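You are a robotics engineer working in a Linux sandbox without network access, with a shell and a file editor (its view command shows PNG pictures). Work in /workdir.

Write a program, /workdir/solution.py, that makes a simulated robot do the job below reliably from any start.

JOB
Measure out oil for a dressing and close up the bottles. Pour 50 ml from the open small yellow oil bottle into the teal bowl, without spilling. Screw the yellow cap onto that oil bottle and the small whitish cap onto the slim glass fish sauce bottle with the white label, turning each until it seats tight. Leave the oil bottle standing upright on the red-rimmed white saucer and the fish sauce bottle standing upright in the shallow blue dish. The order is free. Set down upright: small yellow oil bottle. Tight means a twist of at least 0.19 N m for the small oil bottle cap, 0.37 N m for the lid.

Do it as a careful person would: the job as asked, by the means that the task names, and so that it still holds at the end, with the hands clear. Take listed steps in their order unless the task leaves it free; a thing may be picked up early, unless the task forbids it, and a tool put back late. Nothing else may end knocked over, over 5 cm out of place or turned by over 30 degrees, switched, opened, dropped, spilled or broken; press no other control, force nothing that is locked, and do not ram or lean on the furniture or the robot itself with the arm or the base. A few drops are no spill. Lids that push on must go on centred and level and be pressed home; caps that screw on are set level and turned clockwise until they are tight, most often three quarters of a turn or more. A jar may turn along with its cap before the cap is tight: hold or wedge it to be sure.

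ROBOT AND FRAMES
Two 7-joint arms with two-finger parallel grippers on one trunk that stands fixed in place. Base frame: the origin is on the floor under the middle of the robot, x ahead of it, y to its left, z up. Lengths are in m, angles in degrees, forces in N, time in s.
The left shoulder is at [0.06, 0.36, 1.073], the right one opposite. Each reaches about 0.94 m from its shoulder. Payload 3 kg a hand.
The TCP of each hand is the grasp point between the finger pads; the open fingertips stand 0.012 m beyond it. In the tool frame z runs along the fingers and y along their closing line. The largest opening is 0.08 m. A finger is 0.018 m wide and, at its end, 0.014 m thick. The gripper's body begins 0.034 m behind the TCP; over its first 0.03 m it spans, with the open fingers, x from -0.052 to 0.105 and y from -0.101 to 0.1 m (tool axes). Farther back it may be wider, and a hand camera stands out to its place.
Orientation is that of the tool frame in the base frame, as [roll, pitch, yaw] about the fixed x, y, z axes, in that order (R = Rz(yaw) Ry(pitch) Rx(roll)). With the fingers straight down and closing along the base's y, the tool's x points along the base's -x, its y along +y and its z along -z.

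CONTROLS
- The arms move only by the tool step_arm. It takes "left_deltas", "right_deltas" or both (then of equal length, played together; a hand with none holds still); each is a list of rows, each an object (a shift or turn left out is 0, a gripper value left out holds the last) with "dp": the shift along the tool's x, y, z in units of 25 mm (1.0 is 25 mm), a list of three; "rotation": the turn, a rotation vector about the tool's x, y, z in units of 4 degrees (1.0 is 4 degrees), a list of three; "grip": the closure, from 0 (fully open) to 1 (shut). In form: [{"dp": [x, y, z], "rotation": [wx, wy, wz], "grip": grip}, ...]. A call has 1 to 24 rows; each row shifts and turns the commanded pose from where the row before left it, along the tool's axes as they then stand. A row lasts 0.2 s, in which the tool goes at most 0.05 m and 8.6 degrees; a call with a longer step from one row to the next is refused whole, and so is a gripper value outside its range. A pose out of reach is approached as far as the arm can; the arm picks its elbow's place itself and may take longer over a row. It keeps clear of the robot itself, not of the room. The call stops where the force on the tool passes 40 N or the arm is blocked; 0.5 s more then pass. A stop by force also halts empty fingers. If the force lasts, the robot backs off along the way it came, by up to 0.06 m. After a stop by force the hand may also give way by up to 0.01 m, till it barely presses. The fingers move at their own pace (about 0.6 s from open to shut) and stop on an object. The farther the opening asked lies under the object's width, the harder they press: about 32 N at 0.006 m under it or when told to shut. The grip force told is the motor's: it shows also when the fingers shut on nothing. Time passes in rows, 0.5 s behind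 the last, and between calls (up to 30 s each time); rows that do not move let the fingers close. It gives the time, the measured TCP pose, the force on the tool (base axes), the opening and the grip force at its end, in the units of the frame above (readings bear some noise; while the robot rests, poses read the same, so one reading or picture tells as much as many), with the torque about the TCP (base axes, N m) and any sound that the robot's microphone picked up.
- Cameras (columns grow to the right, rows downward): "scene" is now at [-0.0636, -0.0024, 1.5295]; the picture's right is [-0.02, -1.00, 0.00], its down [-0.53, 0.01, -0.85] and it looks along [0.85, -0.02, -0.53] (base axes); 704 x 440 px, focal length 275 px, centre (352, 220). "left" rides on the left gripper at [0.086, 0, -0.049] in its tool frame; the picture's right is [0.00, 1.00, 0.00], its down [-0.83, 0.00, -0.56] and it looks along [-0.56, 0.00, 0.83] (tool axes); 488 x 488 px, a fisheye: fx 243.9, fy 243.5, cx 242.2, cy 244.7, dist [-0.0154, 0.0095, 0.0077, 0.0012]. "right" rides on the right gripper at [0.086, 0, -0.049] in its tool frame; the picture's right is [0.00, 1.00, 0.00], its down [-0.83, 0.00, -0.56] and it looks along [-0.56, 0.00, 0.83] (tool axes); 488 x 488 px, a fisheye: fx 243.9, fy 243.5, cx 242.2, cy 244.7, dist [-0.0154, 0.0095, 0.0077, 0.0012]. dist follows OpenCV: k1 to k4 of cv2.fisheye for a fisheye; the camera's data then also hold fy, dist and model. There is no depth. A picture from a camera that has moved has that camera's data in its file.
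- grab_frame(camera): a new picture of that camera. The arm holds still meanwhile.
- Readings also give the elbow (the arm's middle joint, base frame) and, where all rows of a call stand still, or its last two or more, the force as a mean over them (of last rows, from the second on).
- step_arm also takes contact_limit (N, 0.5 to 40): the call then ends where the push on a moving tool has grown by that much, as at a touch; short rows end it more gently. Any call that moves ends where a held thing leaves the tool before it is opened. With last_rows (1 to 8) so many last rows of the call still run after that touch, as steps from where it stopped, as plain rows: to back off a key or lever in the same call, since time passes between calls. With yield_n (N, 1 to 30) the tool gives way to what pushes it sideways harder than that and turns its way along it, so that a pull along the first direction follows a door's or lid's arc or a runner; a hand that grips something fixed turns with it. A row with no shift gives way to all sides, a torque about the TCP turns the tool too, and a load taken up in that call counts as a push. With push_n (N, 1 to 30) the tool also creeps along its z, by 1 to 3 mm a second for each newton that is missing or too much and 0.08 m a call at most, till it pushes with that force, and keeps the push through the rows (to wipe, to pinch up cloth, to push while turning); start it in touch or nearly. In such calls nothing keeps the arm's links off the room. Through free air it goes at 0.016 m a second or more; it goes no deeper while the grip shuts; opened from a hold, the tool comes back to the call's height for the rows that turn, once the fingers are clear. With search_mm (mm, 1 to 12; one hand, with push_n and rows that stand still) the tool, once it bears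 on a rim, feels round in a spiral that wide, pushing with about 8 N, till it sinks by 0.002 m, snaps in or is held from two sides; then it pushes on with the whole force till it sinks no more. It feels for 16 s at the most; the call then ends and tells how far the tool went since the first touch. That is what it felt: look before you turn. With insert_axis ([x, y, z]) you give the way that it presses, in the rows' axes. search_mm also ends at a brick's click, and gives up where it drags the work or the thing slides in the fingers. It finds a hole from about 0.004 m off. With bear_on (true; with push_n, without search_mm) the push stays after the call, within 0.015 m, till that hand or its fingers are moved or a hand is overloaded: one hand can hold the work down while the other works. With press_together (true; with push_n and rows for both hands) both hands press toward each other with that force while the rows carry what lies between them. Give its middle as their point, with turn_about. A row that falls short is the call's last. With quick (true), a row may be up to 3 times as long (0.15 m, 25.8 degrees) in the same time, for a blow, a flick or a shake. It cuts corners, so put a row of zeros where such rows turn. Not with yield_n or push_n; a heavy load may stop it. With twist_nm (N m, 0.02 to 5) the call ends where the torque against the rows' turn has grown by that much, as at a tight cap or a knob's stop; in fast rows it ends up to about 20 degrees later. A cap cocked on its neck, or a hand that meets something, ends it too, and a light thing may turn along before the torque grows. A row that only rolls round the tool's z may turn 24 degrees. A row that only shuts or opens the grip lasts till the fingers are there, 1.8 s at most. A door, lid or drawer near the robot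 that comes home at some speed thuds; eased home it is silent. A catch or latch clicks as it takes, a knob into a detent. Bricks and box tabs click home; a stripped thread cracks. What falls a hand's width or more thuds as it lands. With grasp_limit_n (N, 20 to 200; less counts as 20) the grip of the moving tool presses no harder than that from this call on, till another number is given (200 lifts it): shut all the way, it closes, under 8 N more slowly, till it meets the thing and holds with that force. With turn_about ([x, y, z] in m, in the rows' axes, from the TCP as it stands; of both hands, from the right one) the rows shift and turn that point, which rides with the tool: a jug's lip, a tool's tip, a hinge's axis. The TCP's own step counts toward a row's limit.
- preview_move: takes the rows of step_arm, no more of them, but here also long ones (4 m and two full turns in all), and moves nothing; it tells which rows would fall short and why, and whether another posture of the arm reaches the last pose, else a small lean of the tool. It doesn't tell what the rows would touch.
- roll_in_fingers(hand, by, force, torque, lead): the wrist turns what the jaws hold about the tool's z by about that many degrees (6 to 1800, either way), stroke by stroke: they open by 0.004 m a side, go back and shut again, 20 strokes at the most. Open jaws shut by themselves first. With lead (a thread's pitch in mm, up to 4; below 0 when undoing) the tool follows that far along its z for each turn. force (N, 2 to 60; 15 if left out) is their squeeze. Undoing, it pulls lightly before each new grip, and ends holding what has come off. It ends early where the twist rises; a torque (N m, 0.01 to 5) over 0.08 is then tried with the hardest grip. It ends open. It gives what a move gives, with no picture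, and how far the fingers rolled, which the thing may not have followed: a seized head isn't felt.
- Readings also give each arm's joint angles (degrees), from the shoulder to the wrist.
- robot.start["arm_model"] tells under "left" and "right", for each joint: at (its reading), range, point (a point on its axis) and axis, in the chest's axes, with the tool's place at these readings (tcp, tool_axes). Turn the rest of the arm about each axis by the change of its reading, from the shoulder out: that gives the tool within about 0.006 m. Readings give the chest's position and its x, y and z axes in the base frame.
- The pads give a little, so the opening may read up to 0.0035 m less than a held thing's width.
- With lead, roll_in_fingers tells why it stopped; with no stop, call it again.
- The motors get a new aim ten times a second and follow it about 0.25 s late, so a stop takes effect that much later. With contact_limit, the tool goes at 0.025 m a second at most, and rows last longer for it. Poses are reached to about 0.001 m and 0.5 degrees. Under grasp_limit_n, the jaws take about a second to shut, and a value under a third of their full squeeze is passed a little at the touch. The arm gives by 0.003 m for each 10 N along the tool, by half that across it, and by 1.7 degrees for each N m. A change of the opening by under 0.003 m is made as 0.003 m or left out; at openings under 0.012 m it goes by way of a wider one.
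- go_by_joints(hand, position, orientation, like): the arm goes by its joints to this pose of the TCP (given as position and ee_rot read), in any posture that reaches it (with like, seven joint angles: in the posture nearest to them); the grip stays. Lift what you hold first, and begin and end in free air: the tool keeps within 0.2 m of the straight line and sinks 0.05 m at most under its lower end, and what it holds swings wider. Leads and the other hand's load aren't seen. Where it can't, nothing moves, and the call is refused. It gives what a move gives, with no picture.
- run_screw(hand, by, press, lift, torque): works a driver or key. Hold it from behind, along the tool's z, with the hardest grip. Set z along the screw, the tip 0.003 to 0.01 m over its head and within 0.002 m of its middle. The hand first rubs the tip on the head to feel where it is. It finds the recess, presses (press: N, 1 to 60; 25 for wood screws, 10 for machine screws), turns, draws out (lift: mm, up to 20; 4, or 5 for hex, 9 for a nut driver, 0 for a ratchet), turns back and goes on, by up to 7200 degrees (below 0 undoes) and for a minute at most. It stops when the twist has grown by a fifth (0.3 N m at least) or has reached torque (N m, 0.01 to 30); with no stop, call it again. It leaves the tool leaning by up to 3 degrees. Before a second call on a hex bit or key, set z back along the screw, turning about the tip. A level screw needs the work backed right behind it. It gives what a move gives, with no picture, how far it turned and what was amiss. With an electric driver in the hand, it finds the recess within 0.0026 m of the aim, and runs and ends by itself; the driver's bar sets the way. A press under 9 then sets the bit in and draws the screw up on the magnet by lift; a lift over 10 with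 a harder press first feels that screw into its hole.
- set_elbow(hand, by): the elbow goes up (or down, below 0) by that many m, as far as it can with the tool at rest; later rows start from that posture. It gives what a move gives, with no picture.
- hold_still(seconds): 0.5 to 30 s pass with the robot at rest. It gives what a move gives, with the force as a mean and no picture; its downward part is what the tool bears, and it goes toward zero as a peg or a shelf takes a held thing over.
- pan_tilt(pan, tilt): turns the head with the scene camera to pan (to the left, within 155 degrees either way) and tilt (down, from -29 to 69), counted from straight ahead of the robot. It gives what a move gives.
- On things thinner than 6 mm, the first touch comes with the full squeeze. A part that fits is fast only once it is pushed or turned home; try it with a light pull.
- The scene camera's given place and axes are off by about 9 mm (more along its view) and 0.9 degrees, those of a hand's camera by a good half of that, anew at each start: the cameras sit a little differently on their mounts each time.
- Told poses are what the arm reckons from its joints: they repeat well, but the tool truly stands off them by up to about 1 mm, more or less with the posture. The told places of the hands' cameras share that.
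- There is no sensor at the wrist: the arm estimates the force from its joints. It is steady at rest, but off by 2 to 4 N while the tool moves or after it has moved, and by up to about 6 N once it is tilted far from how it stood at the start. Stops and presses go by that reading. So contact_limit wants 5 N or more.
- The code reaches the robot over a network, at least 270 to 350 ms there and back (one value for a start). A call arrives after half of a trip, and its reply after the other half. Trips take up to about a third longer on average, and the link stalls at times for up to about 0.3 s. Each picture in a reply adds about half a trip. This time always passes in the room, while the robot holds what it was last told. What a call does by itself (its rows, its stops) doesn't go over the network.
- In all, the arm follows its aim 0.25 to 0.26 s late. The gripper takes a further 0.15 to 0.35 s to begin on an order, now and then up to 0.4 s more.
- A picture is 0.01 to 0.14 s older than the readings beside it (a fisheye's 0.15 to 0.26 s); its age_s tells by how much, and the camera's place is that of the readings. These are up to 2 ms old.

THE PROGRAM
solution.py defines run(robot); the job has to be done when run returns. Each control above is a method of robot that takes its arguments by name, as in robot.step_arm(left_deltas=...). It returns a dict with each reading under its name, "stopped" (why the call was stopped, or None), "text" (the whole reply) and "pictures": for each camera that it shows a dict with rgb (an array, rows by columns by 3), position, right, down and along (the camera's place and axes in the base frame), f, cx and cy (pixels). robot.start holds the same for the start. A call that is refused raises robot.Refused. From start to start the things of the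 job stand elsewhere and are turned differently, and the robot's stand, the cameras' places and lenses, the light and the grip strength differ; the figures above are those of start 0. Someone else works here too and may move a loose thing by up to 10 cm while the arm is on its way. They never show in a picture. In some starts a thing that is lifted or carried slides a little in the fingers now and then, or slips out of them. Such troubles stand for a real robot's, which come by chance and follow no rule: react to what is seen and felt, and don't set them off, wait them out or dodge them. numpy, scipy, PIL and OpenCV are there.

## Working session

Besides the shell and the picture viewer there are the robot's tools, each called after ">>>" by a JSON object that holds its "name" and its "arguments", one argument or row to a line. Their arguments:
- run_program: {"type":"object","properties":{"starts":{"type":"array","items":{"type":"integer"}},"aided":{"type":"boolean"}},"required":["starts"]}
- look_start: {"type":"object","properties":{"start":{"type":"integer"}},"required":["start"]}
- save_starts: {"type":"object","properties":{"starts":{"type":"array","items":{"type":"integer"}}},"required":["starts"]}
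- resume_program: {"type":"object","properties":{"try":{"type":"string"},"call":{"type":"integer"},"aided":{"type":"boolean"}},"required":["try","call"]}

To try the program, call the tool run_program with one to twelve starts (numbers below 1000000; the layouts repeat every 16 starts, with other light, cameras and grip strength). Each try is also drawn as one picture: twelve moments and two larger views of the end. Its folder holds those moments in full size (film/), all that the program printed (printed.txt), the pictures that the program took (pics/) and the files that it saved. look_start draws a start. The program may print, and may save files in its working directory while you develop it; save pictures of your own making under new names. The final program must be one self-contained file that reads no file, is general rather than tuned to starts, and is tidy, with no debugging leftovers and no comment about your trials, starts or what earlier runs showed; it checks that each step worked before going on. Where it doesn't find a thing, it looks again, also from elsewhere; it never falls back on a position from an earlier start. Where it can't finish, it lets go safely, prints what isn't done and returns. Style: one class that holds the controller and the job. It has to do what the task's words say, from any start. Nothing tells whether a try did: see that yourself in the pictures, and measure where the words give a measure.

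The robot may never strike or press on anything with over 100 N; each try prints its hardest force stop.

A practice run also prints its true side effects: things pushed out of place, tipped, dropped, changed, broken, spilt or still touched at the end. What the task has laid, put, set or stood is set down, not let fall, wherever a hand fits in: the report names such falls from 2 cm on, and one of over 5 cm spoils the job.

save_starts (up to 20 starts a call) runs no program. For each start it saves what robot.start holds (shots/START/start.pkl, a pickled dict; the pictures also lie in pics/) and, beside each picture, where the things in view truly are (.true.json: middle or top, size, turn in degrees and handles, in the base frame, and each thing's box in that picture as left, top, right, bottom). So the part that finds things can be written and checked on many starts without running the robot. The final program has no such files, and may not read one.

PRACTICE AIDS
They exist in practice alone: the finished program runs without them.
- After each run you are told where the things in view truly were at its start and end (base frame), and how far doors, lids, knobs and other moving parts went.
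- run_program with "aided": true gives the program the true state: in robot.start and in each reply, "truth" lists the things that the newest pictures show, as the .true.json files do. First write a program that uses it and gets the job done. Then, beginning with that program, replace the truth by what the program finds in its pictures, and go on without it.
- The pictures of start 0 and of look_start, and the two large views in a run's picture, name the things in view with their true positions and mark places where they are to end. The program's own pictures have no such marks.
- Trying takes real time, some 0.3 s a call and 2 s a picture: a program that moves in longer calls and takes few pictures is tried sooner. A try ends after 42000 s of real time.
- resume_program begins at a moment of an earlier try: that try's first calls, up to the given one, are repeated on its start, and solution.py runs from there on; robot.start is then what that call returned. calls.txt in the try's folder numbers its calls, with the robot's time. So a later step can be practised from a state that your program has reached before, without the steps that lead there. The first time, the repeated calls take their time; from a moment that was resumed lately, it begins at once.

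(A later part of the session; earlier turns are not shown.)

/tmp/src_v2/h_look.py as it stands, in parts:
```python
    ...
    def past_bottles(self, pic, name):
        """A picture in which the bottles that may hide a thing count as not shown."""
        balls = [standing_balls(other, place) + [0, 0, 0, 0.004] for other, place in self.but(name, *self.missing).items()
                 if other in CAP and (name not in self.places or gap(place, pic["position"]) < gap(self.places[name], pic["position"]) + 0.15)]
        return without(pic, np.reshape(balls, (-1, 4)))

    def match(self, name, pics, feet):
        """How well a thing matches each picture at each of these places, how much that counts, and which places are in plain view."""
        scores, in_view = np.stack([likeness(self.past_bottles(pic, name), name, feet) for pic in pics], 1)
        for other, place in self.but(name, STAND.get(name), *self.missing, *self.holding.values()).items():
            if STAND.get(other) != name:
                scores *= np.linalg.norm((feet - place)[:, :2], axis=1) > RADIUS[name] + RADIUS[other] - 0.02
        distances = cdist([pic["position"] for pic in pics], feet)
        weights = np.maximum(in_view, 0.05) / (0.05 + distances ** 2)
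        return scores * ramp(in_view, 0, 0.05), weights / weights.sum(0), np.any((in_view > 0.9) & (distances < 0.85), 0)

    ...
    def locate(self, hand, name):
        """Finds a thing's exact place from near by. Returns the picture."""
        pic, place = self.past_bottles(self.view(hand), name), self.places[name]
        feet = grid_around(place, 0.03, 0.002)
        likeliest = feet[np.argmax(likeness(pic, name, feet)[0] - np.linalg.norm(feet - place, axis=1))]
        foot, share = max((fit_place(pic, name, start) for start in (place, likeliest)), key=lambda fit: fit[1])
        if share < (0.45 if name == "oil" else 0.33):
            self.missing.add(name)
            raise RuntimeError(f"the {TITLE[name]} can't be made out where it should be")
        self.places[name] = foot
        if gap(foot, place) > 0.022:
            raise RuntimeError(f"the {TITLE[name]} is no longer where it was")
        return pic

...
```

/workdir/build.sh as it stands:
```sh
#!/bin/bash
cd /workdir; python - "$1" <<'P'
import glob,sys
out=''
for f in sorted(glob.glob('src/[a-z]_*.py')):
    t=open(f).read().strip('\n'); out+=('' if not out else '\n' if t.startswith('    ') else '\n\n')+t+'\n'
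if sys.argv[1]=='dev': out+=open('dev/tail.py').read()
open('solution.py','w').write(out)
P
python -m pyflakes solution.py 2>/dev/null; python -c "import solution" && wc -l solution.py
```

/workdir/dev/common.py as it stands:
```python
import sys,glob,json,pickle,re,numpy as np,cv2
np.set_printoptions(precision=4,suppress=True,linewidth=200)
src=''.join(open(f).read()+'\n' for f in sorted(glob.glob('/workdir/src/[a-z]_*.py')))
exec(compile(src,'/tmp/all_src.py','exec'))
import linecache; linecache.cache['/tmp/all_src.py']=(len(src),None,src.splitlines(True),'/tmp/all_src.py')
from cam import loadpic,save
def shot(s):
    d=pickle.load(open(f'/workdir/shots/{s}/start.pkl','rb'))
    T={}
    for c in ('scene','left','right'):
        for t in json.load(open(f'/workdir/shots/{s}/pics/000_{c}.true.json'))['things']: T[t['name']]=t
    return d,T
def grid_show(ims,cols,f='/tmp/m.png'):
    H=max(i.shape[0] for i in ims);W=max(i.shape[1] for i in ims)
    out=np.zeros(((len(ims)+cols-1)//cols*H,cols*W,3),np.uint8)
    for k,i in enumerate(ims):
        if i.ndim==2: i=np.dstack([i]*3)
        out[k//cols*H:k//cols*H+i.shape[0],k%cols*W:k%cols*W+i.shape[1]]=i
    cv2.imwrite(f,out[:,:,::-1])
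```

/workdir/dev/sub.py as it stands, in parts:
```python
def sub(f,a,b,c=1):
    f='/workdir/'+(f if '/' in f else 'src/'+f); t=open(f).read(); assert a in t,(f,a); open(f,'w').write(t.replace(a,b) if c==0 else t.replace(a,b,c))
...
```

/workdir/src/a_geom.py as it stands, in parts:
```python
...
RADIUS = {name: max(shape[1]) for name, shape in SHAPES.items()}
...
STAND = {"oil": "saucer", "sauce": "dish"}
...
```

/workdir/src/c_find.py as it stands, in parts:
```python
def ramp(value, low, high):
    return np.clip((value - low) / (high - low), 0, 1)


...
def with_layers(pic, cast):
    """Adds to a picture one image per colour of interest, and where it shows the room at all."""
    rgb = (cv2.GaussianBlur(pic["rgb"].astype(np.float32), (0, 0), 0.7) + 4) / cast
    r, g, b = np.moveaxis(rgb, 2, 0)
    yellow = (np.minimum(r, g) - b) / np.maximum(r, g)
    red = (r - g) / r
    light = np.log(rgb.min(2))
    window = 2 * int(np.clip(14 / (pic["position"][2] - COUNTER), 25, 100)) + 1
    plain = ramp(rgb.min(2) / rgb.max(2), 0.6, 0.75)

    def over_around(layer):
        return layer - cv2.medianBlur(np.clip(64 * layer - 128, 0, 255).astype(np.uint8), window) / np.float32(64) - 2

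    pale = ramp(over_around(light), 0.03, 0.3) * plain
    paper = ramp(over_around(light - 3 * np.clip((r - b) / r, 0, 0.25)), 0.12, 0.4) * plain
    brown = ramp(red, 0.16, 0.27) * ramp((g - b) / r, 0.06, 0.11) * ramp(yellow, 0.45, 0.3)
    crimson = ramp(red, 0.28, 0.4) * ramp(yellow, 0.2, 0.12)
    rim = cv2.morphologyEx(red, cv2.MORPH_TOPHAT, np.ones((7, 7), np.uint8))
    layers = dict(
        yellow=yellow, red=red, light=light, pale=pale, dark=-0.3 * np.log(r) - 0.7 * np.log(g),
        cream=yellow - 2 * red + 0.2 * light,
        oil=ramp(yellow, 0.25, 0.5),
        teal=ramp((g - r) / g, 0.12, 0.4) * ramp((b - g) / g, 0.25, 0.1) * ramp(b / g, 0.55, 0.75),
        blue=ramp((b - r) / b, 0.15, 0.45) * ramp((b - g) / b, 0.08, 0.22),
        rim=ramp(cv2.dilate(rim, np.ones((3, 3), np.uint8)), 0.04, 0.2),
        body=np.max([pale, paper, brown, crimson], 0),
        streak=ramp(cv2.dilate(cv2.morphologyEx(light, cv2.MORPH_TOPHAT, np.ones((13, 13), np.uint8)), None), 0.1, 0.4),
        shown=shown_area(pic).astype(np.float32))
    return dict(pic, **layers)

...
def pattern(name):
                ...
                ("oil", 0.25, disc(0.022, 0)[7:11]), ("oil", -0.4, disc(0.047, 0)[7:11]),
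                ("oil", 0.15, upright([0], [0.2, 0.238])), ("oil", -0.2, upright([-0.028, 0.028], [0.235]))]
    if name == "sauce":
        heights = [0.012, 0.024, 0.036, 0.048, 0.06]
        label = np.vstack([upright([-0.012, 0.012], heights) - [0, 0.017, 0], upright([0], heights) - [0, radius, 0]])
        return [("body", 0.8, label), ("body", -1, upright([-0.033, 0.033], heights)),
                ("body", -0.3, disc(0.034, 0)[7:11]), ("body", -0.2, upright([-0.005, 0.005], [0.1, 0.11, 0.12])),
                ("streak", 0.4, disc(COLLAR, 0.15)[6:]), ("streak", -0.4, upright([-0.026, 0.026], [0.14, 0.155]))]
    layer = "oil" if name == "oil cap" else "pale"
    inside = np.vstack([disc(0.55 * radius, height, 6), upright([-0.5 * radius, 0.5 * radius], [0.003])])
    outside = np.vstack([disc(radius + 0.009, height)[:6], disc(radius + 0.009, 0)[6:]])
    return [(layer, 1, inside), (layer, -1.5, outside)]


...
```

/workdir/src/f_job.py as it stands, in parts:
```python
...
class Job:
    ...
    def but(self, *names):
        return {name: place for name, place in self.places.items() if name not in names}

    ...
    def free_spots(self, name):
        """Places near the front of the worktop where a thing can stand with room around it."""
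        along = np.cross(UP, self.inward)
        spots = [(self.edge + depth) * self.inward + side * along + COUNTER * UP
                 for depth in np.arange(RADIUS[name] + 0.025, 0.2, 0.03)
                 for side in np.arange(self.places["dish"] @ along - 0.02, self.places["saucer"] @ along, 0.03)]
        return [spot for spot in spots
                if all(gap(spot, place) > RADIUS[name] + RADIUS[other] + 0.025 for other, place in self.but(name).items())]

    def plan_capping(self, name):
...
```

```bash
cd /workdir/dev && cat > x.py <<'E'
from sub import *
sub('c_find.py','''    def over_around(layer):
        return layer - cv2.medianBlur(np.clip(64 * layer - 128, 0, 255).astype(np.uint8), window) / np.float32(64) - 2

    pale = ramp(over_around(light), 0.03, 0.3) * plain
''','''    def over_around(layer, window=window):
        return layer - cv2.medianBlur(np.clip(64 * layer - 128, 0, 255).astype(np.uint8), window) / np.float32(64) - 2

    pale = ramp(over_around(light), 0.03, 0.3) * plain
    creamy = ramp(over_around(4 * cream + 1, window // 4 * 2 + 1), 0.1, 0.45) * ramp(evenness, 0.55, 0.65)
''')
sub('c_find.py','''    plain = ramp(rgb.min(2) / rgb.max(2), 0.6, 0.75)
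''','''    evenness = rgb.min(2) / rgb.max(2)
    plain = ramp(evenness, 0.6, 0.75)
''')
sub('c_find.py','''    light = np.log(rgb.min(2))
''','''    light = np.log(rgb.min(2))
    cream = yellow - 2 * red + 0.2 * light
''')
sub('c_find.py','''        cream=yellow - 2 * red + 0.2 * light,
''','''        cream=cream, whitish=(pale + creamy) / 2,
''')
sub('c_find.py','''"oil" if name == "oil cap" else "pale"''','''"oil" if name == "oil cap" else "whitish"''')
sub('h_look.py','''for other, place in self.but(name, *self.missing).items()
''','''for other, place in self.but(name).items()
''')
sub('h_look.py','''        for other, place in self.but(name, STAND.get(name), *self.missing, *self.holding.values()).items():
            if STAND.get(other) != name:
''','''        for other, place in self.but(STAND.get(name), *self.holding.values()).items():
            if RADIUS[other] > RADIUS[name]:
''')
sub('h_look.py','''(0.45 if name == "oil" else 0.33)''','''(0.45 if name == "oil" else 0.35)''')
sub('dev/tail.py','>8500','>14000')
E
python x.py; cat ctx.sh sum.sh; grep -n "Trouble\|TRUTH MOVED" ../runs/019_start13/log.txt | cut -c1-170
```

```text
#!/bin/bash
# ctx.sh run pattern before after [nth]
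grep -v ' pic ' /workdir/runs/$1/log.txt | uniq | sed -E "s/ Tz [^g]*g/ g/; s/ q \[[^]]*\]//; s/STOP.*hand\): the (force|torque|held|arm).*/STOP \1/; s/step_ //; s/ w[0-9]+//; s/[][',{}]//g; s/ +/ /g; s/([ -])0\./\1./g" | { [ -z "$TR" ] && grep -v 'TRACK[^(]*$' || cat; } > /tmp/ctx.txt
n=$(grep -n "$2" /tmp/ctx.txt | sed -n "${5:-1}p" | cut -d: -f1); sed -n "$((n-$3>0?n-$3:1)),$((n+$4))p" /tmp/ctx.txt | cut -c1-200
#!/bin/bash
# sum.sh run starts...
r=$1; shift
for s in "$@"; do echo -n "== $s: "; grep -h 'STEP\|Trouble\|GAUGE\|ROLL\|heard\|END\|ABORT\|REFUSED\|Error\|held thing' /workdir/runs/${r}_start$s/log.txt | sed -E "s/.*heard: ([a-z ,]*).*/HEARD \1/; s/.*held thing.*/LEFT-TOOL/; s/'//g; s/STEP (.*) t([0-9]+) w.*rating: ([0-9.]+).*/\n \1 t\2 r\3/; s/ \(\)//; s/GAUGE ([0-9.]+) poured ([0-9.-]+).*/G\2/; s/ *ROLL (-?[0-9]+) z [0-9.]+ *$/R\1/; s/ *ROLL (-?[0-9]+) z .*/R\1!/; s/Trouble: /T:/; s/fish sauce bottle/sauce/; s/ where it.*//" | cut -c1-90 | tr '\n' '|' | sed 's/||/\n/g; s/|/ /g'; echo; done
86:    TRUTH MOVED oil [0.755, 0.045, 1.025] [0.787, 0.05, 1.043] 0
136:    TRUTH MOVED oil [0.755, 0.046, 1.023] [0.797, 0.039, 1.043] 0
181:    TRUTH MOVED oil cap [0.691, 0.132, 0.927] [0.717, 0.21, 0.927] 0
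245:    TRUTH MOVED oil [0.638, 0.033, 1.082] [0.638, 0.033, 1.043] 0
265:Trouble: the fish sauce bottle is no longer where it was.
331:Trouble: the oil cap slipped out of the left hand.
343:    TRUTH MOVED oil cap [0.717, 0.21, 0.927] [0.7, 0.174, 0.927] 0
364:Trouble: the sauce cap is no longer where it was.
430:Trouble: the oil cap slipped out of the left hand.
442:    TRUTH MOVED oil cap [0.7, 0.174, 0.927] [0.693, 0.178, 0.927] 0
552:    TRUTH MOVED oil cap [0.636, 0.035, 1.194] [0.637, 0.034, 1.162] 0
617:    TRUTH MOVED oil cap [0.637, 0.034, 1.162] [0.637, 0.034, 1.201] 0
627:    TRUTH MOVED oil cap [0.637, 0.034, 1.201] [0.651, 0.224, 1.202] 1
637:    TRUTH MOVED oil cap [0.651, 0.224, 1.202] [0.666, 0.411, 1.202] 0
650:    TRUTH MOVED oil [0.666, 0.411, 1.083] [0.67, 0.413, 1.047] 0
651:    TRUTH MOVED oil cap [0.666, 0.411, 1.202] [0.67, 0.413, 1.166] 0
716:    TRUTH MOVED sauce [0.627, 0.123, 1.055] [0.627, 0.123, 1.004] 0
769:    TRUTH MOVED sauce cap [0.636, -0.196, 0.929] [0.604, -0.266, 0.929] 0
857:    TRUTH MOVED sauce cap [0.626, 0.124, 1.119] [0.627, 0.123, 1.083] 0
919:    TRUTH MOVED sauce cap [0.627, 0.123, 1.083] [0.626, 0.124, 1.178] 0
926:    TRUTH MOVED sauce cap [0.626, 0.124, 1.178] [0.693, -0.096, 1.176] 0
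933:    TRUTH MOVED sauce cap [0.694, -0.096, 1.175] [0.76, -0.313, 1.17] 0
944:    TRUTH MOVED sauce [0.761, -0.313, 1.091] [0.765, -0.312, 1.008] 0
945:    TRUTH MOVED sauce cap [0.761, -0.313, 1.17] [0.765, -0.312, 1.087] 0
```

```bash
cd /workdir/dev && ./sum.sh 019 13; TR=1 ./ctx.sh 019_start13 "fish sauce bottle is no" 9 5; echo; TR=1 ./ctx.sh 019_start13 "sauce cap is no" 9 5; echo;  TR=1 ./ctx.sh 019_start13 "MOVED oil cap" 3 4; echo;  TR=1 ./ctx.sh 019_start13 "MOVED sauce cap" 3 4
```

```text
== 13:   pour oil  l t8 r1.32 G0.0 G8.4 G48.6
 shift_cap oil cap  l t116 r1.05
 carry oil  l t165 r1.05
 cap oil  l t219 r1.04 T:the sauce is no longer
 cap oil  l t234 r1.04 HEARD thud T:the oil cap slipped out of the left hand.
 cap oil  l t318 r0.87 T:the sauce cap is no longer
 cap oil  l t332 r0.87 LEFT-TOOL T:the oil cap slipped out of the left hand.
 cap oil  l t413 r0.79 R224 R33! R4!
 carry oil saucer l t518 r1.1
 carry sauce  r t593 r0.32
 shift_cap sauce cap  r t677 r0.33
 cap sauce  r t740 r0.88 R222 R32! R4!
 carry sauce dish r t848 r1.46 END t928 w7229 
 FIT oil -.1 1.7 .92
146 l t214.5 .5961 .1129 1.3099 F -.5 .3 -2.6 g .078 .0 
147 go_by l t218.7 .4579 .3991 1.3394 F -.3 .1 -2.0 g .078 .0 
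 TRACK | bowl .84? | oil .95 | dish .94 | saucer .96 | sauce .65 | oil cap .98 | sauce cap .42? | 
STEP cap oil l t219 plan 0s rating: 1.04 hand: left heading: -87.87 height: .11 cost: .0 name: oil bowl-3.3 -3.6 oil-.1 1.7 dish-1.8 2.7 saucer-4.9 -.6 sauce 1.5 -1.4 oil cap .6 -.1 sauce cap-3.2 10.3
151 go_by r t224.7 .5487 .0236 1.3095 F .2 2.0 -2.1 g .0801 .0 
 TRACK | bowl .67? | oil .74 | dish .54? | saucer .98 | sauce .37? | oil cap .96 | sauce cap .26? | 
155 r t227.5 .5488 .0222 1.2406 F -1.5 1.7 -2.6 g .0801 .1 
 TRACK | bowl .42? | oil .78 | dish .96? | saucer 1.02 | sauce .06?<0.27@101 | oil cap .95 | sauce cap .17? | ( sauce)
Trouble: the fish sauce bottle is no longer where it was.
159 r t230.4 .5486 .0227 1.3103 F -2.1 1.8 -3.5 g .0801 .0 
160 go_by r t234.5 .4532 -.4326 1.3392 F .6 -1.1 -.5 g .0801 .1 
 TRACK | bowl .83? | oil .95 | dish .94 | saucer .96 | sauce .57 | oil cap .98 | sauce cap .33? | 
STEP cap oil l t234 plan 0s rating: 1.04 hand: left heading: -87.87 height: .11 cost: .0 name: oil bowl-3.5 -4.5 oil-.1 1.7 dish-1.8 2.7 saucer-4.9 -.6 sauce 1.5 -1.4 oil cap .6 -.1 sauce cap-3.2 10.3
164 go_by r t240.4 .5484 .0235 1.3101 F -2.1 .0 -2.6 g .0801 .0 

215 go_by r t311.5 .5897 -.3744 1.31 F .0 .2 -.4 g .0786 .0 
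217 go_by r t313.9 .6001 -.1239 1.3102 F .3 -.4 -1.8 g .0786 .0 
219 go_by r t317.5 .4531 -.4331 1.3394 F .4 -1.0 -.5 g .0786 .1 
 SEARCH | oil cap .95<0.97@14/0.01 -3.8 3.5
STEP cap oil l t318 plan 0s rating: .87 hand: left heading: -91.01 height: .11 cost: .0 name: oil bowl-4.2 -4.8 oil-1.7 -.2 dish-1.8 2.7 saucer-4.9 -.6 sauce 1.5 -1.4 oil cap-3.8 3.5 sauce cap-3.2 10.
220 go_by r t322.1 .5455 .0219 1.3098 F -.2 .9 -2.2 g .0786 .1 
 TRACK | bowl .66? | oil .74 | dish .54? | saucer .98 | sauce .30? | oil cap .97 | sauce cap .20? | 
224 r t324.9 .5468 .0197 1.2403 F -1.6 .9 -2.3 g .0786 .1 
 TRACK | bowl .44? | oil .78 | dish .96? | saucer 1.03 | sauce .06?<0.19@84 | oil cap .95 | sauce cap .12?<0.18@119 | ( sauce cap)
Trouble: the sauce cap is no longer where it was.
228 r t327.9 .5472 .0214 1.3102 F -1.1 .7 -1.6 g .0786 .0 
229 go_by r t331.9 .4531 -.4328 1.3396 F 1.8 -1.4 -.7 g .0786 .0 
 TRACK | bowl .83? | oil .93 | dish .94 | saucer .97 | sauce .61 | oil cap .98 | sauce cap .27? | 
STEP cap oil l t332 plan 0s rating: .87 hand: left heading: -91.01 height: .11 cost: .0 name: oil bowl-4.1 -4.9 oil-1.7 -.2 dish-1.8 2.7 saucer-4.9 -.6 sauce 1.5 -1.4 oil cap-3.8 3.5 sauce cap-3.2 10.
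233 go_by r t338.0 .5463 .0208 1.3099 F -1.6 .5 -1.7 g .0786 .2 

 TRACK | bowl .87 | oil .92 | dish .90 | saucer .98 | sauce .70 | oil cap .90 | sauce cap .51? | 
STEP carry oil l t165 plan 2s rating: 1.05 hand: left heading: -52.44 height: .1 end: -62.44 cost: .38 name: oil bowl-2. -2.2 oil0.4 .6 dish-1.8 2.7 saucer-4.9 -.6 sauce 1.5 -1.4 oil cap26.6 77.9 sauc
106 go_by l t173.1 .6307 .1155 1.3095 F .2 -1.3 -2.7 g .0798 .1 
 TRUTH MOVED oil cap .691 .132 .927 .717 .21 .927 0
 TRACK | bowl .89 | oil .76 | dish .96 | saucer .42? | sauce .88 | oil cap .76? | sauce cap .38? | 
110 l t176.0 .6861 .114 1.2409 F 2.1 -.7 -1.4 g .0798 .0 
 TRACK | bowl .82? | oil .73 | dish .97 | saucer .41? | sauce .75 | oil cap .74? | sauce cap .48? | 
114 l t179.1 .7198 .1112 1.1495 F -.2 -1.2 -1.5 g .0798 .1 

491 l t748.9 .5376 .114 1.2407 F .6 .5 -3.9 g .0786 .0 
 TRACK | bowl .84 | dish .97 | sauce .92 | sauce cap .79 | 
495 l t751.8 .5377 .1129 1.1496 F -1.5 -.7 -3.4 g .0786 .0 
 TRUTH MOVED sauce cap .636 -.196 .929 .604 -.266 .929 0
 TRACK | bowl .84 | dish .90 | sauce .95 | sauce cap .74 | 
499 l t754.8 .5368 .114 1.0605 F -1.8 .9 -2.2 g .0786 .0 
 TRACK | bowl .87 | dish .94 | sauce 1.06 | sauce cap .76 | 
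 FIT sauce .2 .8 .95
```

```bash
cd /workdir/dev && cat par.sh t15.py; time ./par.sh t15.py $(seq 16 31) 2>&1 | cut -c1-260
```

```text
#!/bin/bash
# par.sh script args... : two processes
s=$1; shift; a=(); b=(); i=0; for x in "$@"; do if ((i%2)); then b+=($x); else a+=($x); fi; ((i++)); done
export OMP_NUM_THREADS=1 OPENBLAS_NUM_THREADS=1
python $s "${a[@]}" > /tmp/a.txt 2>&1 & python $s "${b[@]}" > /tmp/b.txt 2>&1; wait; cat /tmp/a.txt /tmp/b.txt
from common import *
import time,types
LAY=pickle.load(open('/workdir/dev/layouts.pkl','rb'))
def mkjob(l):
    d,T=shot(l%16); P,n,dist=LAY[l%16]; side=np.cross(UP,n); P={k:v.copy() for k,v in P.items()}
    u0=P['oil cap']@side
    P['sauce cap']=(dist+0.067)*n+(u0-0.33)*side+COUNTER*UP
    if l>=16:
        r=np.random.default_rng(l); k=list(SHAPES)[r.integers(7)]; p0=P[k]
        while 1:
            P[k]=p0+r.uniform(.04,.1)*towards(r.uniform(0,360))
            if all(gap(P[a],P[k])>RADIUS[a]+RADIUS[k]+0.02 for a in P if a!=k) and RADIUS[k]<P[k]@n-dist<max(0.3-RADIUS[k],p0@n-dist) and P[k]@side>u0-0.57+RADIUS[k]: break
    j=Job(types.SimpleNamespace(start=d)); j.places=P; j.inward=n; j.edge=dist; j.missing=set(); j.choose_rests(); j.what=k if l>=16 else ''; return j
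def play(j,stop=99):
    line=''
    for k in range(min(stop,14)):
        if not j.to_do: break
        try: p=j.next_step()
        except RuntimeError: line+=' FAIL '+str([a+b for a,b in j.to_do]); break
        f=p['step'].__name__; name=p['name']; n=''.join(w[0] for w in name.split()); r=' %s %.2f'%(p['hand'][0],p['rating'])
        if f=='pour': line+='|pour'+r; j.to_do.remove(('pour',name))
        elif f=='cap': line+=f"|cap {n}"+r; j.to_do.remove(('cap',name)); del j.places[CAP[name]]; j.caps_on.add(name)
        else:
            line+=f"|{'put' if p.get('onto') else 'MV'} {n}"+r; j.places[name]=p['target']
            if p.get('onto'): j.to_do.remove(('stand',name)); j.places[name]=p['target']+.004*UP
            elif name in CAP and ('stand',name) not in j.to_do: j.to_do.append(('stand',name))
    return line.replace('0.','.')
if __name__=='__main__':
  for l in map(int,sys.argv[1:]):
    j=mkjob(l); t0=time.time(); print(l,j.what+play(j),'%.0fs'%(time.time()-t0),flush=True)
16 sauce cap|pour l 1.24|MV o l 1.07|cap o l 1.07|put o l .77|MV s r .80|cap s r .80|put s r 1.60 13s
18 dish|pour l .97|MV s l .63|cap s r .63|put s r 1.60|MV o l .97|cap o l .98|put o l .77 12s
20 dish|pour r .61|MV o l 1.10|cap o l 1.10|put o l .77|MV s l .44|cap s r .44|put s r 1.60 21s
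22 saucer|pour l .71|cap s r 1.00|put s r 1.60|MV o l 1.10|cap o l 1.10|put o l .77 10s
24 oil cap|pour l 1.43|MV o l .99|cap o l .99|put o l .77|MV s l 1.10|cap s r 1.10|put s r 1.25 16s
26 dish|pour l .76|MV s l .73|MV o l .73|cap o l .73|MV s l .77|put o l .77|MV sc l .86|MV s l .86|cap s l .86|put s l 1.60 42s
28 bowl|pour l .62|MV o l .92|cap o l .92|put o l .72|MV s l 1.10|cap s r 1.10|put s r 1.60 13s
30 oil|pour l 1.56|MV o l .91|cap o l .91|put o l .77|MV s l 1.09|cap s r 1.09|put s r 1.60 8s
17 saucer|pour l 1.04|cap s r .82|put s r 1.60|MV o l 1.08|cap o l 1.10|put o l .77 6s
19 bowl|pour l 1.60|MV o l .77|cap o l .77|put o l .77|MV s r 1.10|cap s r 1.10|put s r 1.60 7s
21 oil cap|pour l 1.51|MV sc l .84|MV s r 1.10|cap s l 1.10|put s r 1.46|MV oc l .14|cap o l 1.10|put o l .77 89s
23 oil|pour l 1.41|MV o l 1.05|cap o l 1.05|put o l .77|MV s r 1.10|cap s r 1.10|put s r 1.30 11s
25 sauce cap|pour l .98|MV o l .58|cap o l .58|put o l .77|MV sc r .75|cap s r 1.10|put s r 1.39 31s
27 oil|pour l .75|MV o l .75|cap o l .75|MV s l .56|MV sc l .56|MV s l .69|cap s l .69|MV s l .91|MV o l 1.00|put s l 1.10|put o l .19 44s
29 dish|pour l .90|MV oc l 1.00|MV o l 1.00|cap o l 1.00|put o l .77|MV s r .20|MV s l .42|MV sc r .64|MV sc l .87|MV s l .87|cap s l .87|put s r 1.03 170s
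31 sauce cap|pour l .74|MV s r 1.05|cap s r 1.05|put s r 1.60|MV o l 1.10|cap o l 1.10|put o l .77 6s
real	6m9.971s
user	8m28.082s
sys	0m2.290s
```

```bash
cd /workdir && ./build.sh dev && rm -rf /tmp/src_v3 && cp -r src /tmp/src_v3 && df -h /workdir | tail -1
```

```text
1689 solution.py
/dev/vda        252G  5.7G   76G   8% /
```

>>> {"name": "run_program", "arguments": {
  "starts": [5,10,203,205,208,211,214,215,216,217,218,219],
  "aided": true
}}

```text
start 5: the program ran to its end; ended at 695 s after 497 calls; force stops 0; side effects: none; picture: runs/021_start5/film.png
truly, at the start (base frame, m): fish sauce bottle middle [0.621, -0.296, 1.004], turned 97.0 degrees; shallow dish middle [0.797, -0.278, 0.935], turned -83.0 degrees; small oil bottle middle [0.666, 0.057, 1.043], turned -161.0 degrees; cheese bowl middle [0.836, 0.071, 0.948], turned 0.0 degrees; saucer middle [0.832, 0.481, 0.927], turned -64.0 degrees
truly, at the end (base frame, m): fish sauce bottle middle [0.799, -0.277, 1.008], turned 86.0 degrees; shallow dish middle [0.797, -0.278, 0.935], turned -83.0 degrees; small oil bottle middle [0.833, 0.484, 1.047], turned -163.0 degrees; cheese bowl middle [0.836, 0.071, 0.948], turned 0.0 degrees; saucer middle [0.832, 0.481, 0.927], turned -64.0 degrees; small oil bottle cap middle [0.833, 0.484, 1.166], turned 141.0 degrees
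truly, parts that move: blender pulse button slides from 0 (shut) to 4 (open) mm: -0 at the start, -0 to -0 on the way, -0 at the end; blender high button slides from 0 (shut) to 4 (open) mm: -0 at the start, -0 to -0 on the way, -0 at the end; blender medium button slides from 0 (shut) to 4 (open) mm: -0 at the start, -0 to -0 on the way, -0 at the end; blender low button slides from 0 (shut) to 4 (open) mm: -0 at the start, -0 to -0 on the way, -0 at the end; blender off button slides from 0 (shut) to 4 (open) mm: -0 at the start, -0 to -0 on the way, -0 at the end; blender rotor turns from 0 (shut) to 360 (open) degrees: -0 at the start, -0 to -0 on the way, -0 at the end; back left burner knob turns from 0 (shut) to 180 (open) degrees: 0 at the start, 0 to 0 on the way, 0 at the end; igniter button slides from 0 (shut) to 4 (open) mm: -0 at the start, -0 to -0 on the way, -0 at the end
51

start 10: the program ran to its end; ended at 229 s after 137 calls; force stops 0; side effects: small oil tipped; spilled 508 ml or g; small oil was dropped, not set down; something was spilt; picture: runs/021_start10/film.png
truly, at the start (base frame, m): fish sauce bottle middle [0.568, 0.352, 1.004], turned -53.0 degrees; shallow dish middle [0.759, 0.218, 0.935], turned -89.0 degrees; small oil bottle middle [0.581, 0.652, 1.043], turned -55.0 degrees; cheese bowl middle [0.721, 0.509, 0.948], turned 35.0 degrees; saucer middle [0.497, 0.948, 0.927], turned -34.0 degrees
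truly, at the end (base frame, m): fish sauce bottle middle [0.568, 0.352, 1.004], turned -53.0 degrees; shallow dish middle [0.759, 0.218, 0.935], turned -89.0 degrees; small oil bottle middle [0.315, 0.665, 0.975], turned 63.0 degrees; cheese bowl middle [0.721, 0.509, 0.948], turned 35.0 degrees; saucer middle [0.497, 0.948, 0.927], turned -34.0 degrees; small oil bottle cap middle [0.466, 0.614, 0.927], turned -51.0 degrees
45 pouroil capoil standoil capsauce standsauce

start 203: the program ran to its end; ended at 621 s after 386 calls; force stops 0; side effects: small oil tipped; small oil was dropped, not set down; picture: runs/021_start203/film.png
truly, at the start (base frame, m): fish sauce bottle middle [0.509, 0.324, 1.004], turned -96.0 degrees; shallow dish middle [0.798, 0.268, 0.935], turned -128.0 degrees; small oil bottle middle [0.49, 0.625, 1.043], turned -9.0 degrees; cheese bowl middle [0.655, 0.391, 0.948], turned 121.0 degrees; saucer middle [0.49, 0.842, 0.927], turned -64.0 degrees
truly, at the end (base frame, m): fish sauce bottle middle [0.509, 0.324, 1.004], turned -96.0 degrees; shallow dish middle [0.798, 0.268, 0.935], turned -128.0 degrees; small oil bottle middle [0.1, 0.552, 0.034], turned 83.0 degrees; cheese bowl middle [0.655, 0.391, 0.948], turned 121.0 degrees; saucer middle [0.49, 0.842, 0.927], turned -64.0 degrees; tall tub lid middle [0.695, 0.708, 1.196], turned -50.0 degrees
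truly, parts that move: back left burner knob turns from 0 (shut) to 180 (open) degrees: 0 at the start, 0 to 0 on the way, 0 at the end; front left burner knob turns from 0 (shut) to 180 (open) degrees: 0 at the start, 0 to 0 on the way, 0 at the end; igniter button slides from 0 (shut) to 4 (open) mm: -0 at the start, -0 to -0 on the way, -0 at the end
49 standoil capsauce standsauce

start 205: the program ran to its end; ended at 742 s after 475 calls; force stops 0; side effects: none; picture: runs/021_start205/film.png
truly, at the start (base frame, m): fish sauce bottle middle [0.586, -0.214, 1.004], turned 2.0 degrees; shallow dish middle [0.763, -0.315, 0.935], turned 21.0 degrees; small oil bottle middle [0.785, 0.052, 1.043], turned 4.0 degrees; cheese bowl middle [0.69, -0.083, 0.948], turned 154.0 degrees; saucer middle [0.671, 0.412, 0.927], turned 165.0 degrees
truly, at the end (base frame, m): fish sauce bottle middle [0.765, -0.313, 1.008], turned -6.0 degrees; shallow dish middle [0.763, -0.315, 0.935], turned 21.0 degrees; small oil bottle middle [0.672, 0.416, 1.047], turned 6.0 degrees; cheese bowl middle [0.69, -0.083, 0.948], turned 154.0 degrees; saucer middle [0.671, 0.412, 0.927], turned 165.0 degrees; small oil bottle cap middle [0.672, 0.416, 1.166], turned -162.0 degrees; lid middle [0.765, -0.313, 1.087], turned -92.0 degrees
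truly, parts that move: blender pulse button slides from 0 (shut) to 4 (open) mm: -0 at the start, -0 to -0 on the way, -0 at the end; blender high button slides from 0 (shut) to 4 (open) mm: -0 at the start, -0 to -0 on the way, -0 at the end; blender medium button slides from 0 (shut) to 4 (open) mm: -0 at the start, -0 to -0 on the way, -0 at the end; blender low button slides from 0 (shut) to 4 (open) mm: -0 at the start, -0 to -0 on the way, -0 at the end; blender off button slides from 0 (shut) to 4 (open) mm: -0 at the start, -0 to -0 on the way, -0 at the end; blender rotor turns from 0 (shut) to 360 (open) degrees: -0 at the start, -0 to -0 on the way, -0 at the end; igniter button slides from 0 (shut) to 4 (open) mm: -0 at the start, -0 to -0 on the way, -0 at the end; back left burner knob turns from 0 (shut) to 180 (open) degrees: 0 at the start, 0 to 0 on the way, 0 at the end
49

start 208: the program ran to its end; ended at 643 s after 429 calls; force stops 0; side effects: none; picture: runs/021_start208/film.png
truly, at the start (base frame, m): fish sauce bottle middle [0.726, -0.148, 1.004], turned 133.0 degrees; shallow dish middle [0.702, -0.275, 0.935], turned -84.0 degrees; small oil bottle middle [0.784, 0.139, 1.043], turned -130.0 degrees; cheese bowl middle [0.815, -0.03, 0.948], turned -95.0 degrees; saucer middle [0.757, 0.45, 0.927], turned -124.0 degrees
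truly, at the end (base frame, m): fish sauce bottle middle [0.707, -0.273, 1.008], turned 133.0 degrees; shallow dish middle [0.703, -0.275, 0.935], turned -84.0 degrees; small oil bottle middle [0.758, 0.451, 1.047], turned -138.0 degrees; cheese bowl middle [0.815, -0.03, 0.948], turned -95.0 degrees; saucer middle [0.757, 0.45, 0.927], turned -124.0 degrees; small oil bottle cap middle [0.758, 0.451, 1.166], turned -149.0 degrees; lid middle [0.707, -0.273, 1.087], turned 122.0 degrees
truly, parts that move: blender pulse button slides from 0 (shut) to 4 (open) mm: -0 at the start, -0 to -0 on the way, -0 at the end; blender high button slides from 0 (shut) to 4 (open) mm: -0 at the start, -0 to -0 on the way, -0 at the end; blender medium button slides from 0 (shut) to 4 (open) mm: -0 at the start, -0 to -0 on the way, -0 at the end; blender low button slides from 0 (shut) to 4 (open) mm: -0 at the start, -0 to -0 on the way, -0 at the end; blender off button slides from 0 (shut) to 4 (open) mm: -0 at the start, -0 to -0 on the way, -0 at the end; blender rotor turns from 0 (shut) to 360 (open) degrees: -0 at the start, -0 to -0 on the way, -0 at the end; igniter button slides from 0 (shut) to 4 (open) mm: -0 at the start, -0 to -0 on the way, -0 at the end; back left burner knob turns from 0 (shut) to 180 (open) degrees: 0 at the start, 0 to 0 on the way, 0 at the end
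48

start 211: the program ran to its end; ended at 815 s after 516 calls; force stops 0; side effects: small oil/cap tipped; small oil/cap on the floor; picture: runs/021_start211/film.png
truly, at the start (base frame, m): fish sauce bottle middle [0.815, -0.049, 1.004], turned -98.0 degrees; shallow dish middle [0.888, -0.236, 0.935], turned -27.0 degrees; small oil bottle middle [0.687, 0.14, 1.043], turned 96.0 degrees; cheese bowl middle [0.86, 0.06, 0.948], turned -84.0 degrees; saucer middle [0.924, 0.457, 0.927], turned 115.0 degrees; lid middle [0.704, -0.091, 0.929], turned -84.0 degrees
truly, at the end (base frame, m): fish sauce bottle middle [0.887, -0.232, 1.008], turned -127.0 degrees; shallow dish middle [0.888, -0.236, 0.935], turned -27.0 degrees; small oil bottle middle [0.707, 0.081, 1.043], turned 88.0 degrees; cheese bowl middle [0.86, 0.06, 0.948], turned -84.0 degrees; saucer middle [0.924, 0.457, 0.927], turned 115.0 degrees
truly, parts that move: igniter button slides from 0 (shut) to 4 (open) mm: -0 at the start, -0 to -0 on the way, -0 at the end; back left burner knob turns from 0 (shut) to 180 (open) degrees: 0 at the start, 0 to 0 on the way, 0 at the end; front left burner knob turns from 0 (shut) to 180 (open) degrees: 0 at the start, 0 to 0 on the way, 0 at the end; oven knob turns from 0 (shut) to 240 (open) degrees: 0 at the start, 0 to 0 on the way, 0 at the end
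49 capoil standoil

start 214: the program ran to its end; ended at 338 s after 224 calls; force stops 0; side effects: small oil tipped; spilled 475 ml or g; small oil was dropped, not set down; something was spilt; picture: runs/021_start214/film.png
truly, at the start (base frame, m): fish sauce bottle middle [0.632, 0.049, 1.004], turned -89.0 degrees; shallow dish middle [0.783, -0.232, 0.935], turned 146.0 degrees; small oil bottle middle [0.817, 0.132, 1.043], turned -73.0 degrees; cheese bowl middle [0.825, -0.045, 0.948], turned 86.0 degrees; saucer middle [0.797, 0.45, 0.927], turned 89.0 degrees; lid middle [0.639, -0.143, 0.929], turned -91.0 degrees
truly, at the end (base frame, m): fish sauce bottle middle [0.786, -0.23, 1.008], turned -114.0 degrees; shallow dish middle [0.783, -0.232, 0.935], turned 146.0 degrees; small oil bottle middle [0.605, 0.331, 0.954], turned 88.0 degrees; cheese bowl middle [0.825, -0.045, 0.948], turned 86.0 degrees; saucer middle [0.797, 0.45, 0.927], turned 89.0 degrees
truly, parts that move: igniter button slides from 0 (shut) to 4 (open) mm: -0 at the start, -0 to -0 on the way, -0 at the end; back left burner knob turns from 0 (shut) to 180 (open) degrees: 0 at the start, 0 to 0 on the way, 0 at the end
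0 pouroil capoil standoil

start 215: the program ran to its end; ended at 601 s after 409 calls; force stops 0; side effects: none; picture: runs/021_start215/film.png
truly, at the start (base frame, m): fish sauce bottle middle [0.657, -0.108, 1.004], turned -85.0 degrees; shallow dish middle [0.797, -0.151, 0.935], turned 32.0 degrees; small oil bottle middle [0.603, 0.102, 1.043], turned -62.0 degrees; cheese bowl middle [0.749, 0.055, 0.948], turned -80.0 degrees; saucer middle [0.74, 0.592, 0.927], turned -158.0 degrees; lid middle [0.618, -0.061, 0.929], turned -88.0 degrees; small oil bottle cap middle [0.644, 0.27, 0.927], turned -88.0 degrees
truly, at the end (base frame, m): fish sauce bottle middle [0.798, -0.148, 1.008], turned -117.0 degrees; shallow dish middle [0.797, -0.151, 0.935], turned 32.0 degrees; small oil bottle middle [0.739, 0.593, 1.047], turned -54.0 degrees; cheese bowl middle [0.749, 0.055, 0.948], turned -80.0 degrees; saucer middle [0.74, 0.592, 0.927], turned -158.0 degrees; small oil bottle cap middle [0.739, 0.593, 1.166], turned -146.0 degrees
truly, parts that move: blender pulse button slides from 0 (shut) to 4 (open) mm: -0 at the start, -0 to -0 on the way, -0 at the end; blender high button slides from 0 (shut) to 4 (open) mm: -0 at the start, -0 to -0 on the way, -0 at the end; blender medium button slides from 0 (shut) to 4 (open) mm: -0 at the start, -0 to -0 on the way, -0 at the end; blender low button slides from 0 (shut) to 4 (open) mm: -0 at the start, -0 to -0 on the way, -0 at the end; blender off button slides from 0 (shut) to 4 (open) mm: -0 at the start, -0 to -0 on the way, -0 at the end; blender rotor turns from 0 (shut) to 360 (open) degrees: -0 at the start, -0 to -0 on the way, -0 at the end; igniter button slides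 from 0 (shut) to 4 (open) mm: -0 at the start, -0 to -0 on the way, -0 at the end; back left burner knob turns from 0 (shut) to 180 (open) degrees: 0 at the start, 0 to 0 on the way, 0 at the end
48

start 216: the program ran to its end; ended at 640 s after 451 calls; force stops 0; side effects: none; picture: runs/021_start216/film.png
truly, at the start (base frame, m): fish sauce bottle middle [0.686, -0.105, 1.004], turned 26.0 degrees; shallow dish middle [0.783, -0.289, 0.935], turned 154.0 degrees; small oil bottle middle [0.626, 0.108, 1.043], turned -147.0 degrees; cheese bowl middle [0.788, 0.114, 0.948], turned -71.0 degrees; saucer middle [0.844, 0.508, 0.927], turned 178.0 degrees; lid middle [0.614, -0.123, 0.929], turned -92.0 degrees
truly, at the end (base frame, m): fish sauce bottle middle [0.783, -0.289, 1.008], turned -9.0 degrees; shallow dish middle [0.783, -0.289, 0.935], turned 154.0 degrees; small oil bottle middle [0.845, 0.511, 1.047], turned -127.0 degrees; cheese bowl middle [0.788, 0.114, 0.948], turned -71.0 degrees; saucer middle [0.844, 0.508, 0.927], turned 178.0 degrees; small oil bottle cap middle [0.845, 0.511, 1.166], turned 142.0 degrees; lid middle [0.783, -0.289, 1.087], turned 123.0 degrees
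truly, parts that move: blender pulse button slides from 0 (shut) to 4 (open) mm: -0 at the start, -0 to -0 on the way, -0 at the end; blender high button slides from 0 (shut) to 4 (open) mm: -0 at the start, -0 to -0 on the way, -0 at the end; blender medium button slides from 0 (shut) to 4 (open) mm: -0 at the start, -0 to -0 on the way, -0 at the end; blender low button slides from 0 (shut) to 4 (open) mm: -0 at the start, -0 to -0 on the way, -0 at the end; blender off button slides from 0 (shut) to 4 (open) mm: -0 at the start, -0 to -0 on the way, -0 at the end; blender rotor turns from 0 (shut) to 360 (open) degrees: -0 at the start, -0 to -0 on the way, -0 at the end; back left burner knob turns from 0 (shut) to 180 (open) degrees: 0 at the start, 0 to 0 on the way, 0 at the end; front left burner knob turns from 0 (shut) to 180 (open) degrees: 0 at the start, 0 to 0 on the way, 0 at the end
48

start 217: the program ran to its end; ended at 730 s after 493 calls; force stops 0; side effects: none; picture: runs/021_start217/film.png
truly, at the start (base frame, m): fish sauce bottle middle [0.623, -0.084, 1.004], turned 26.0 degrees; shallow dish middle [0.77, -0.355, 0.935], turned -49.0 degrees; small oil bottle middle [0.794, 0.109, 1.043], turned -140.0 degrees; cheese bowl middle [0.772, -0.082, 0.948], turned -85.0 degrees; saucer middle [0.722, 0.475, 0.927], turned 86.0 degrees
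truly, at the end (base frame, m): fish sauce bottle middle [0.772, -0.355, 1.008], turned -8.0 degrees; shallow dish middle [0.77, -0.355, 0.935], turned -49.0 degrees; small oil bottle middle [0.721, 0.478, 1.047], turned -135.0 degrees; cheese bowl middle [0.772, -0.082, 0.948], turned -85.0 degrees; saucer middle [0.722, 0.475, 0.927], turned 86.0 degrees; small oil bottle cap middle [0.721, 0.478, 1.166], turned -153.0 degrees; lid middle [0.772, -0.355, 1.087], turned -174.0 degrees
truly, parts that move: igniter button slides from 0 (shut) to 4 (open) mm: -0 at the start, -0 to -0 on the way, -0 at the end; back left burner knob turns from 0 (shut) to 180 (open) degrees: 0 at the start, 0 to 0 on the way, 0 at the end; front left burner knob turns from 0 (shut) to 180 (open) degrees: 0 at the start, 0 to 0 on the way, 0 at the end; blender pulse button slides from 0 (shut) to 4 (open) mm: -0 at the start, -0 to -0 on the way, -0 at the end; blender high button slides from 0 (shut) to 4 (open) mm: -0 at the start, -0 to -0 on the way, -0 at the end; blender medium button slides from 0 (shut) to 4 (open) mm: -0 at the start, -0 to -0 on the way, -0 at the end; blender low button slides from 0 (shut) to 4 (open) mm: -0 at the start, -0 to -0 on the way, -0 at the end; blender off button slides from 0 (shut) to 4 (open) mm: -0 at the start, -0 to -0 on the way, -0 at the end
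52

start 218: the program ran to its end; ended at 986 s after 635 calls; force stops 0; side effects: none; picture: runs/021_start218/film.png
truly, at the start (base frame, m): fish sauce bottle middle [0.568, 0.352, 1.004], turned -53.0 degrees; shallow dish middle [0.759, 0.218, 0.935], turned -89.0 degrees; small oil bottle middle [0.581, 0.652, 1.043], turned -55.0 degrees; cheese bowl middle [0.721, 0.509, 0.948], turned 35.0 degrees; saucer middle [0.497, 0.948, 0.927], turned -34.0 degrees; small oil bottle cap middle [0.466, 0.614, 0.927], turned -51.0 degrees
truly, at the end (base frame, m): fish sauce bottle middle [0.558, 0.405, 1.004], turned -40.0 degrees; shallow dish middle [0.759, 0.218, 0.935], turned -89.0 degrees; small oil bottle middle [0.498, 0.947, 1.047], turned 0.0 degrees; cheese bowl middle [0.721, 0.509, 0.948], turned 35.0 degrees; saucer middle [0.497, 0.948, 0.927], turned -34.0 degrees; small oil bottle cap middle [0.498, 0.947, 1.166], turned 164.0 degrees
truly, parts that move: igniter button slides from 0 (shut) to 4 (open) mm: -0 at the start, -0 to -0 on the way, -0 at the end; back left burner knob turns from 0 (shut) to 180 (open) degrees: 0 at the start, 0 to 0 on the way, 0 at the end; blender pulse button slides from 0 (shut) to 4 (open) mm: -0 at the start, -0 to -0 on the way, -0 at the end; blender rotor turns from 0 (shut) to 360 (open) degrees: -0 at the start, -0 to -0 on the way, -0 at the end; blender low button slides from 0 (shut) to 4 (open) mm: -0 at the start, -0 to -0 on the way, -0 at the end; blender off button slides from 0 (shut) to 4 (open) mm: -0 at the start, -0 to -0 on the way, -0 at the end; blender medium button slides from 0 (shut) to 4 (open) mm: -0 at the start, -0 to -0 on the way, -0 at the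 end; blender high button slides from 0 (shut) to 4 (open) mm: -0 at the start, -0 to -0 on the way, -0 at the end
51 capsauce standsauce

start 219: the program ran to its end; ended at 1357 s after 864 calls; force stops 1, the hardest at 50 N; side effects: none; picture: runs/021_start219/film.png
truly, at the start (base frame, m): fish sauce bottle middle [0.509, 0.324, 1.004], turned -96.0 degrees; shallow dish middle [0.798, 0.268, 0.935], turned -128.0 degrees; small oil bottle middle [0.49, 0.625, 1.043], turned -9.0 degrees; cheese bowl middle [0.655, 0.391, 0.948], turned 121.0 degrees; saucer middle [0.49, 0.842, 0.927], turned -64.0 degrees; tall tub lid middle [0.695, 0.708, 1.196], turned -50.0 degrees
truly, at the end (base frame, m): fish sauce bottle middle [0.801, 0.27, 1.008], turned -134.0 degrees; shallow dish middle [0.798, 0.268, 0.935], turned -128.0 degrees; small oil bottle middle [0.489, 0.842, 1.047], turned 126.0 degrees; cheese bowl middle [0.655, 0.391, 0.948], turned 121.0 degrees; saucer middle [0.49, 0.842, 0.927], turned -64.0 degrees; small oil bottle cap middle [0.489, 0.842, 1.166], turned -135.0 degrees; tall tub lid middle [0.695, 0.708, 1.196], turned -50.0 degrees
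truly, parts that move: igniter button slides from 0 (shut) to 4 (open) mm: -0 at the start, -0 to -0 on the way, -0 at the end; back left burner knob turns from 0 (shut) to 180 (open) degrees: 0 at the start, 0 to 0 on the way, 0 at the end; front left burner knob turns from 0 (shut) to 180 (open) degrees: 0 at the start, 0 to 0 on the way, 0 at the end; blender rotor turns from 0 (shut) to 360 (open) degrees: -0 at the start, -0 to -0 on the way, -0 at the end; blender pulse button slides from 0 (shut) to 4 (open) mm: -0 at the start, -0 to -0 on the way, -0 at the end; blender high button slides from 0 (shut) to 4 (open) mm: -0 at the start, -0 to -0 on the way, -0 at the end; blender medium button slides from 0 (shut) to 4 (open) mm: -0 at the start, -0 to -0 on the way, -0 at the end; blender off button slides from 0 (shut) to 4 (open) mm: -0 at the start, -0 to -0 on the way, -0 at the end
49
```

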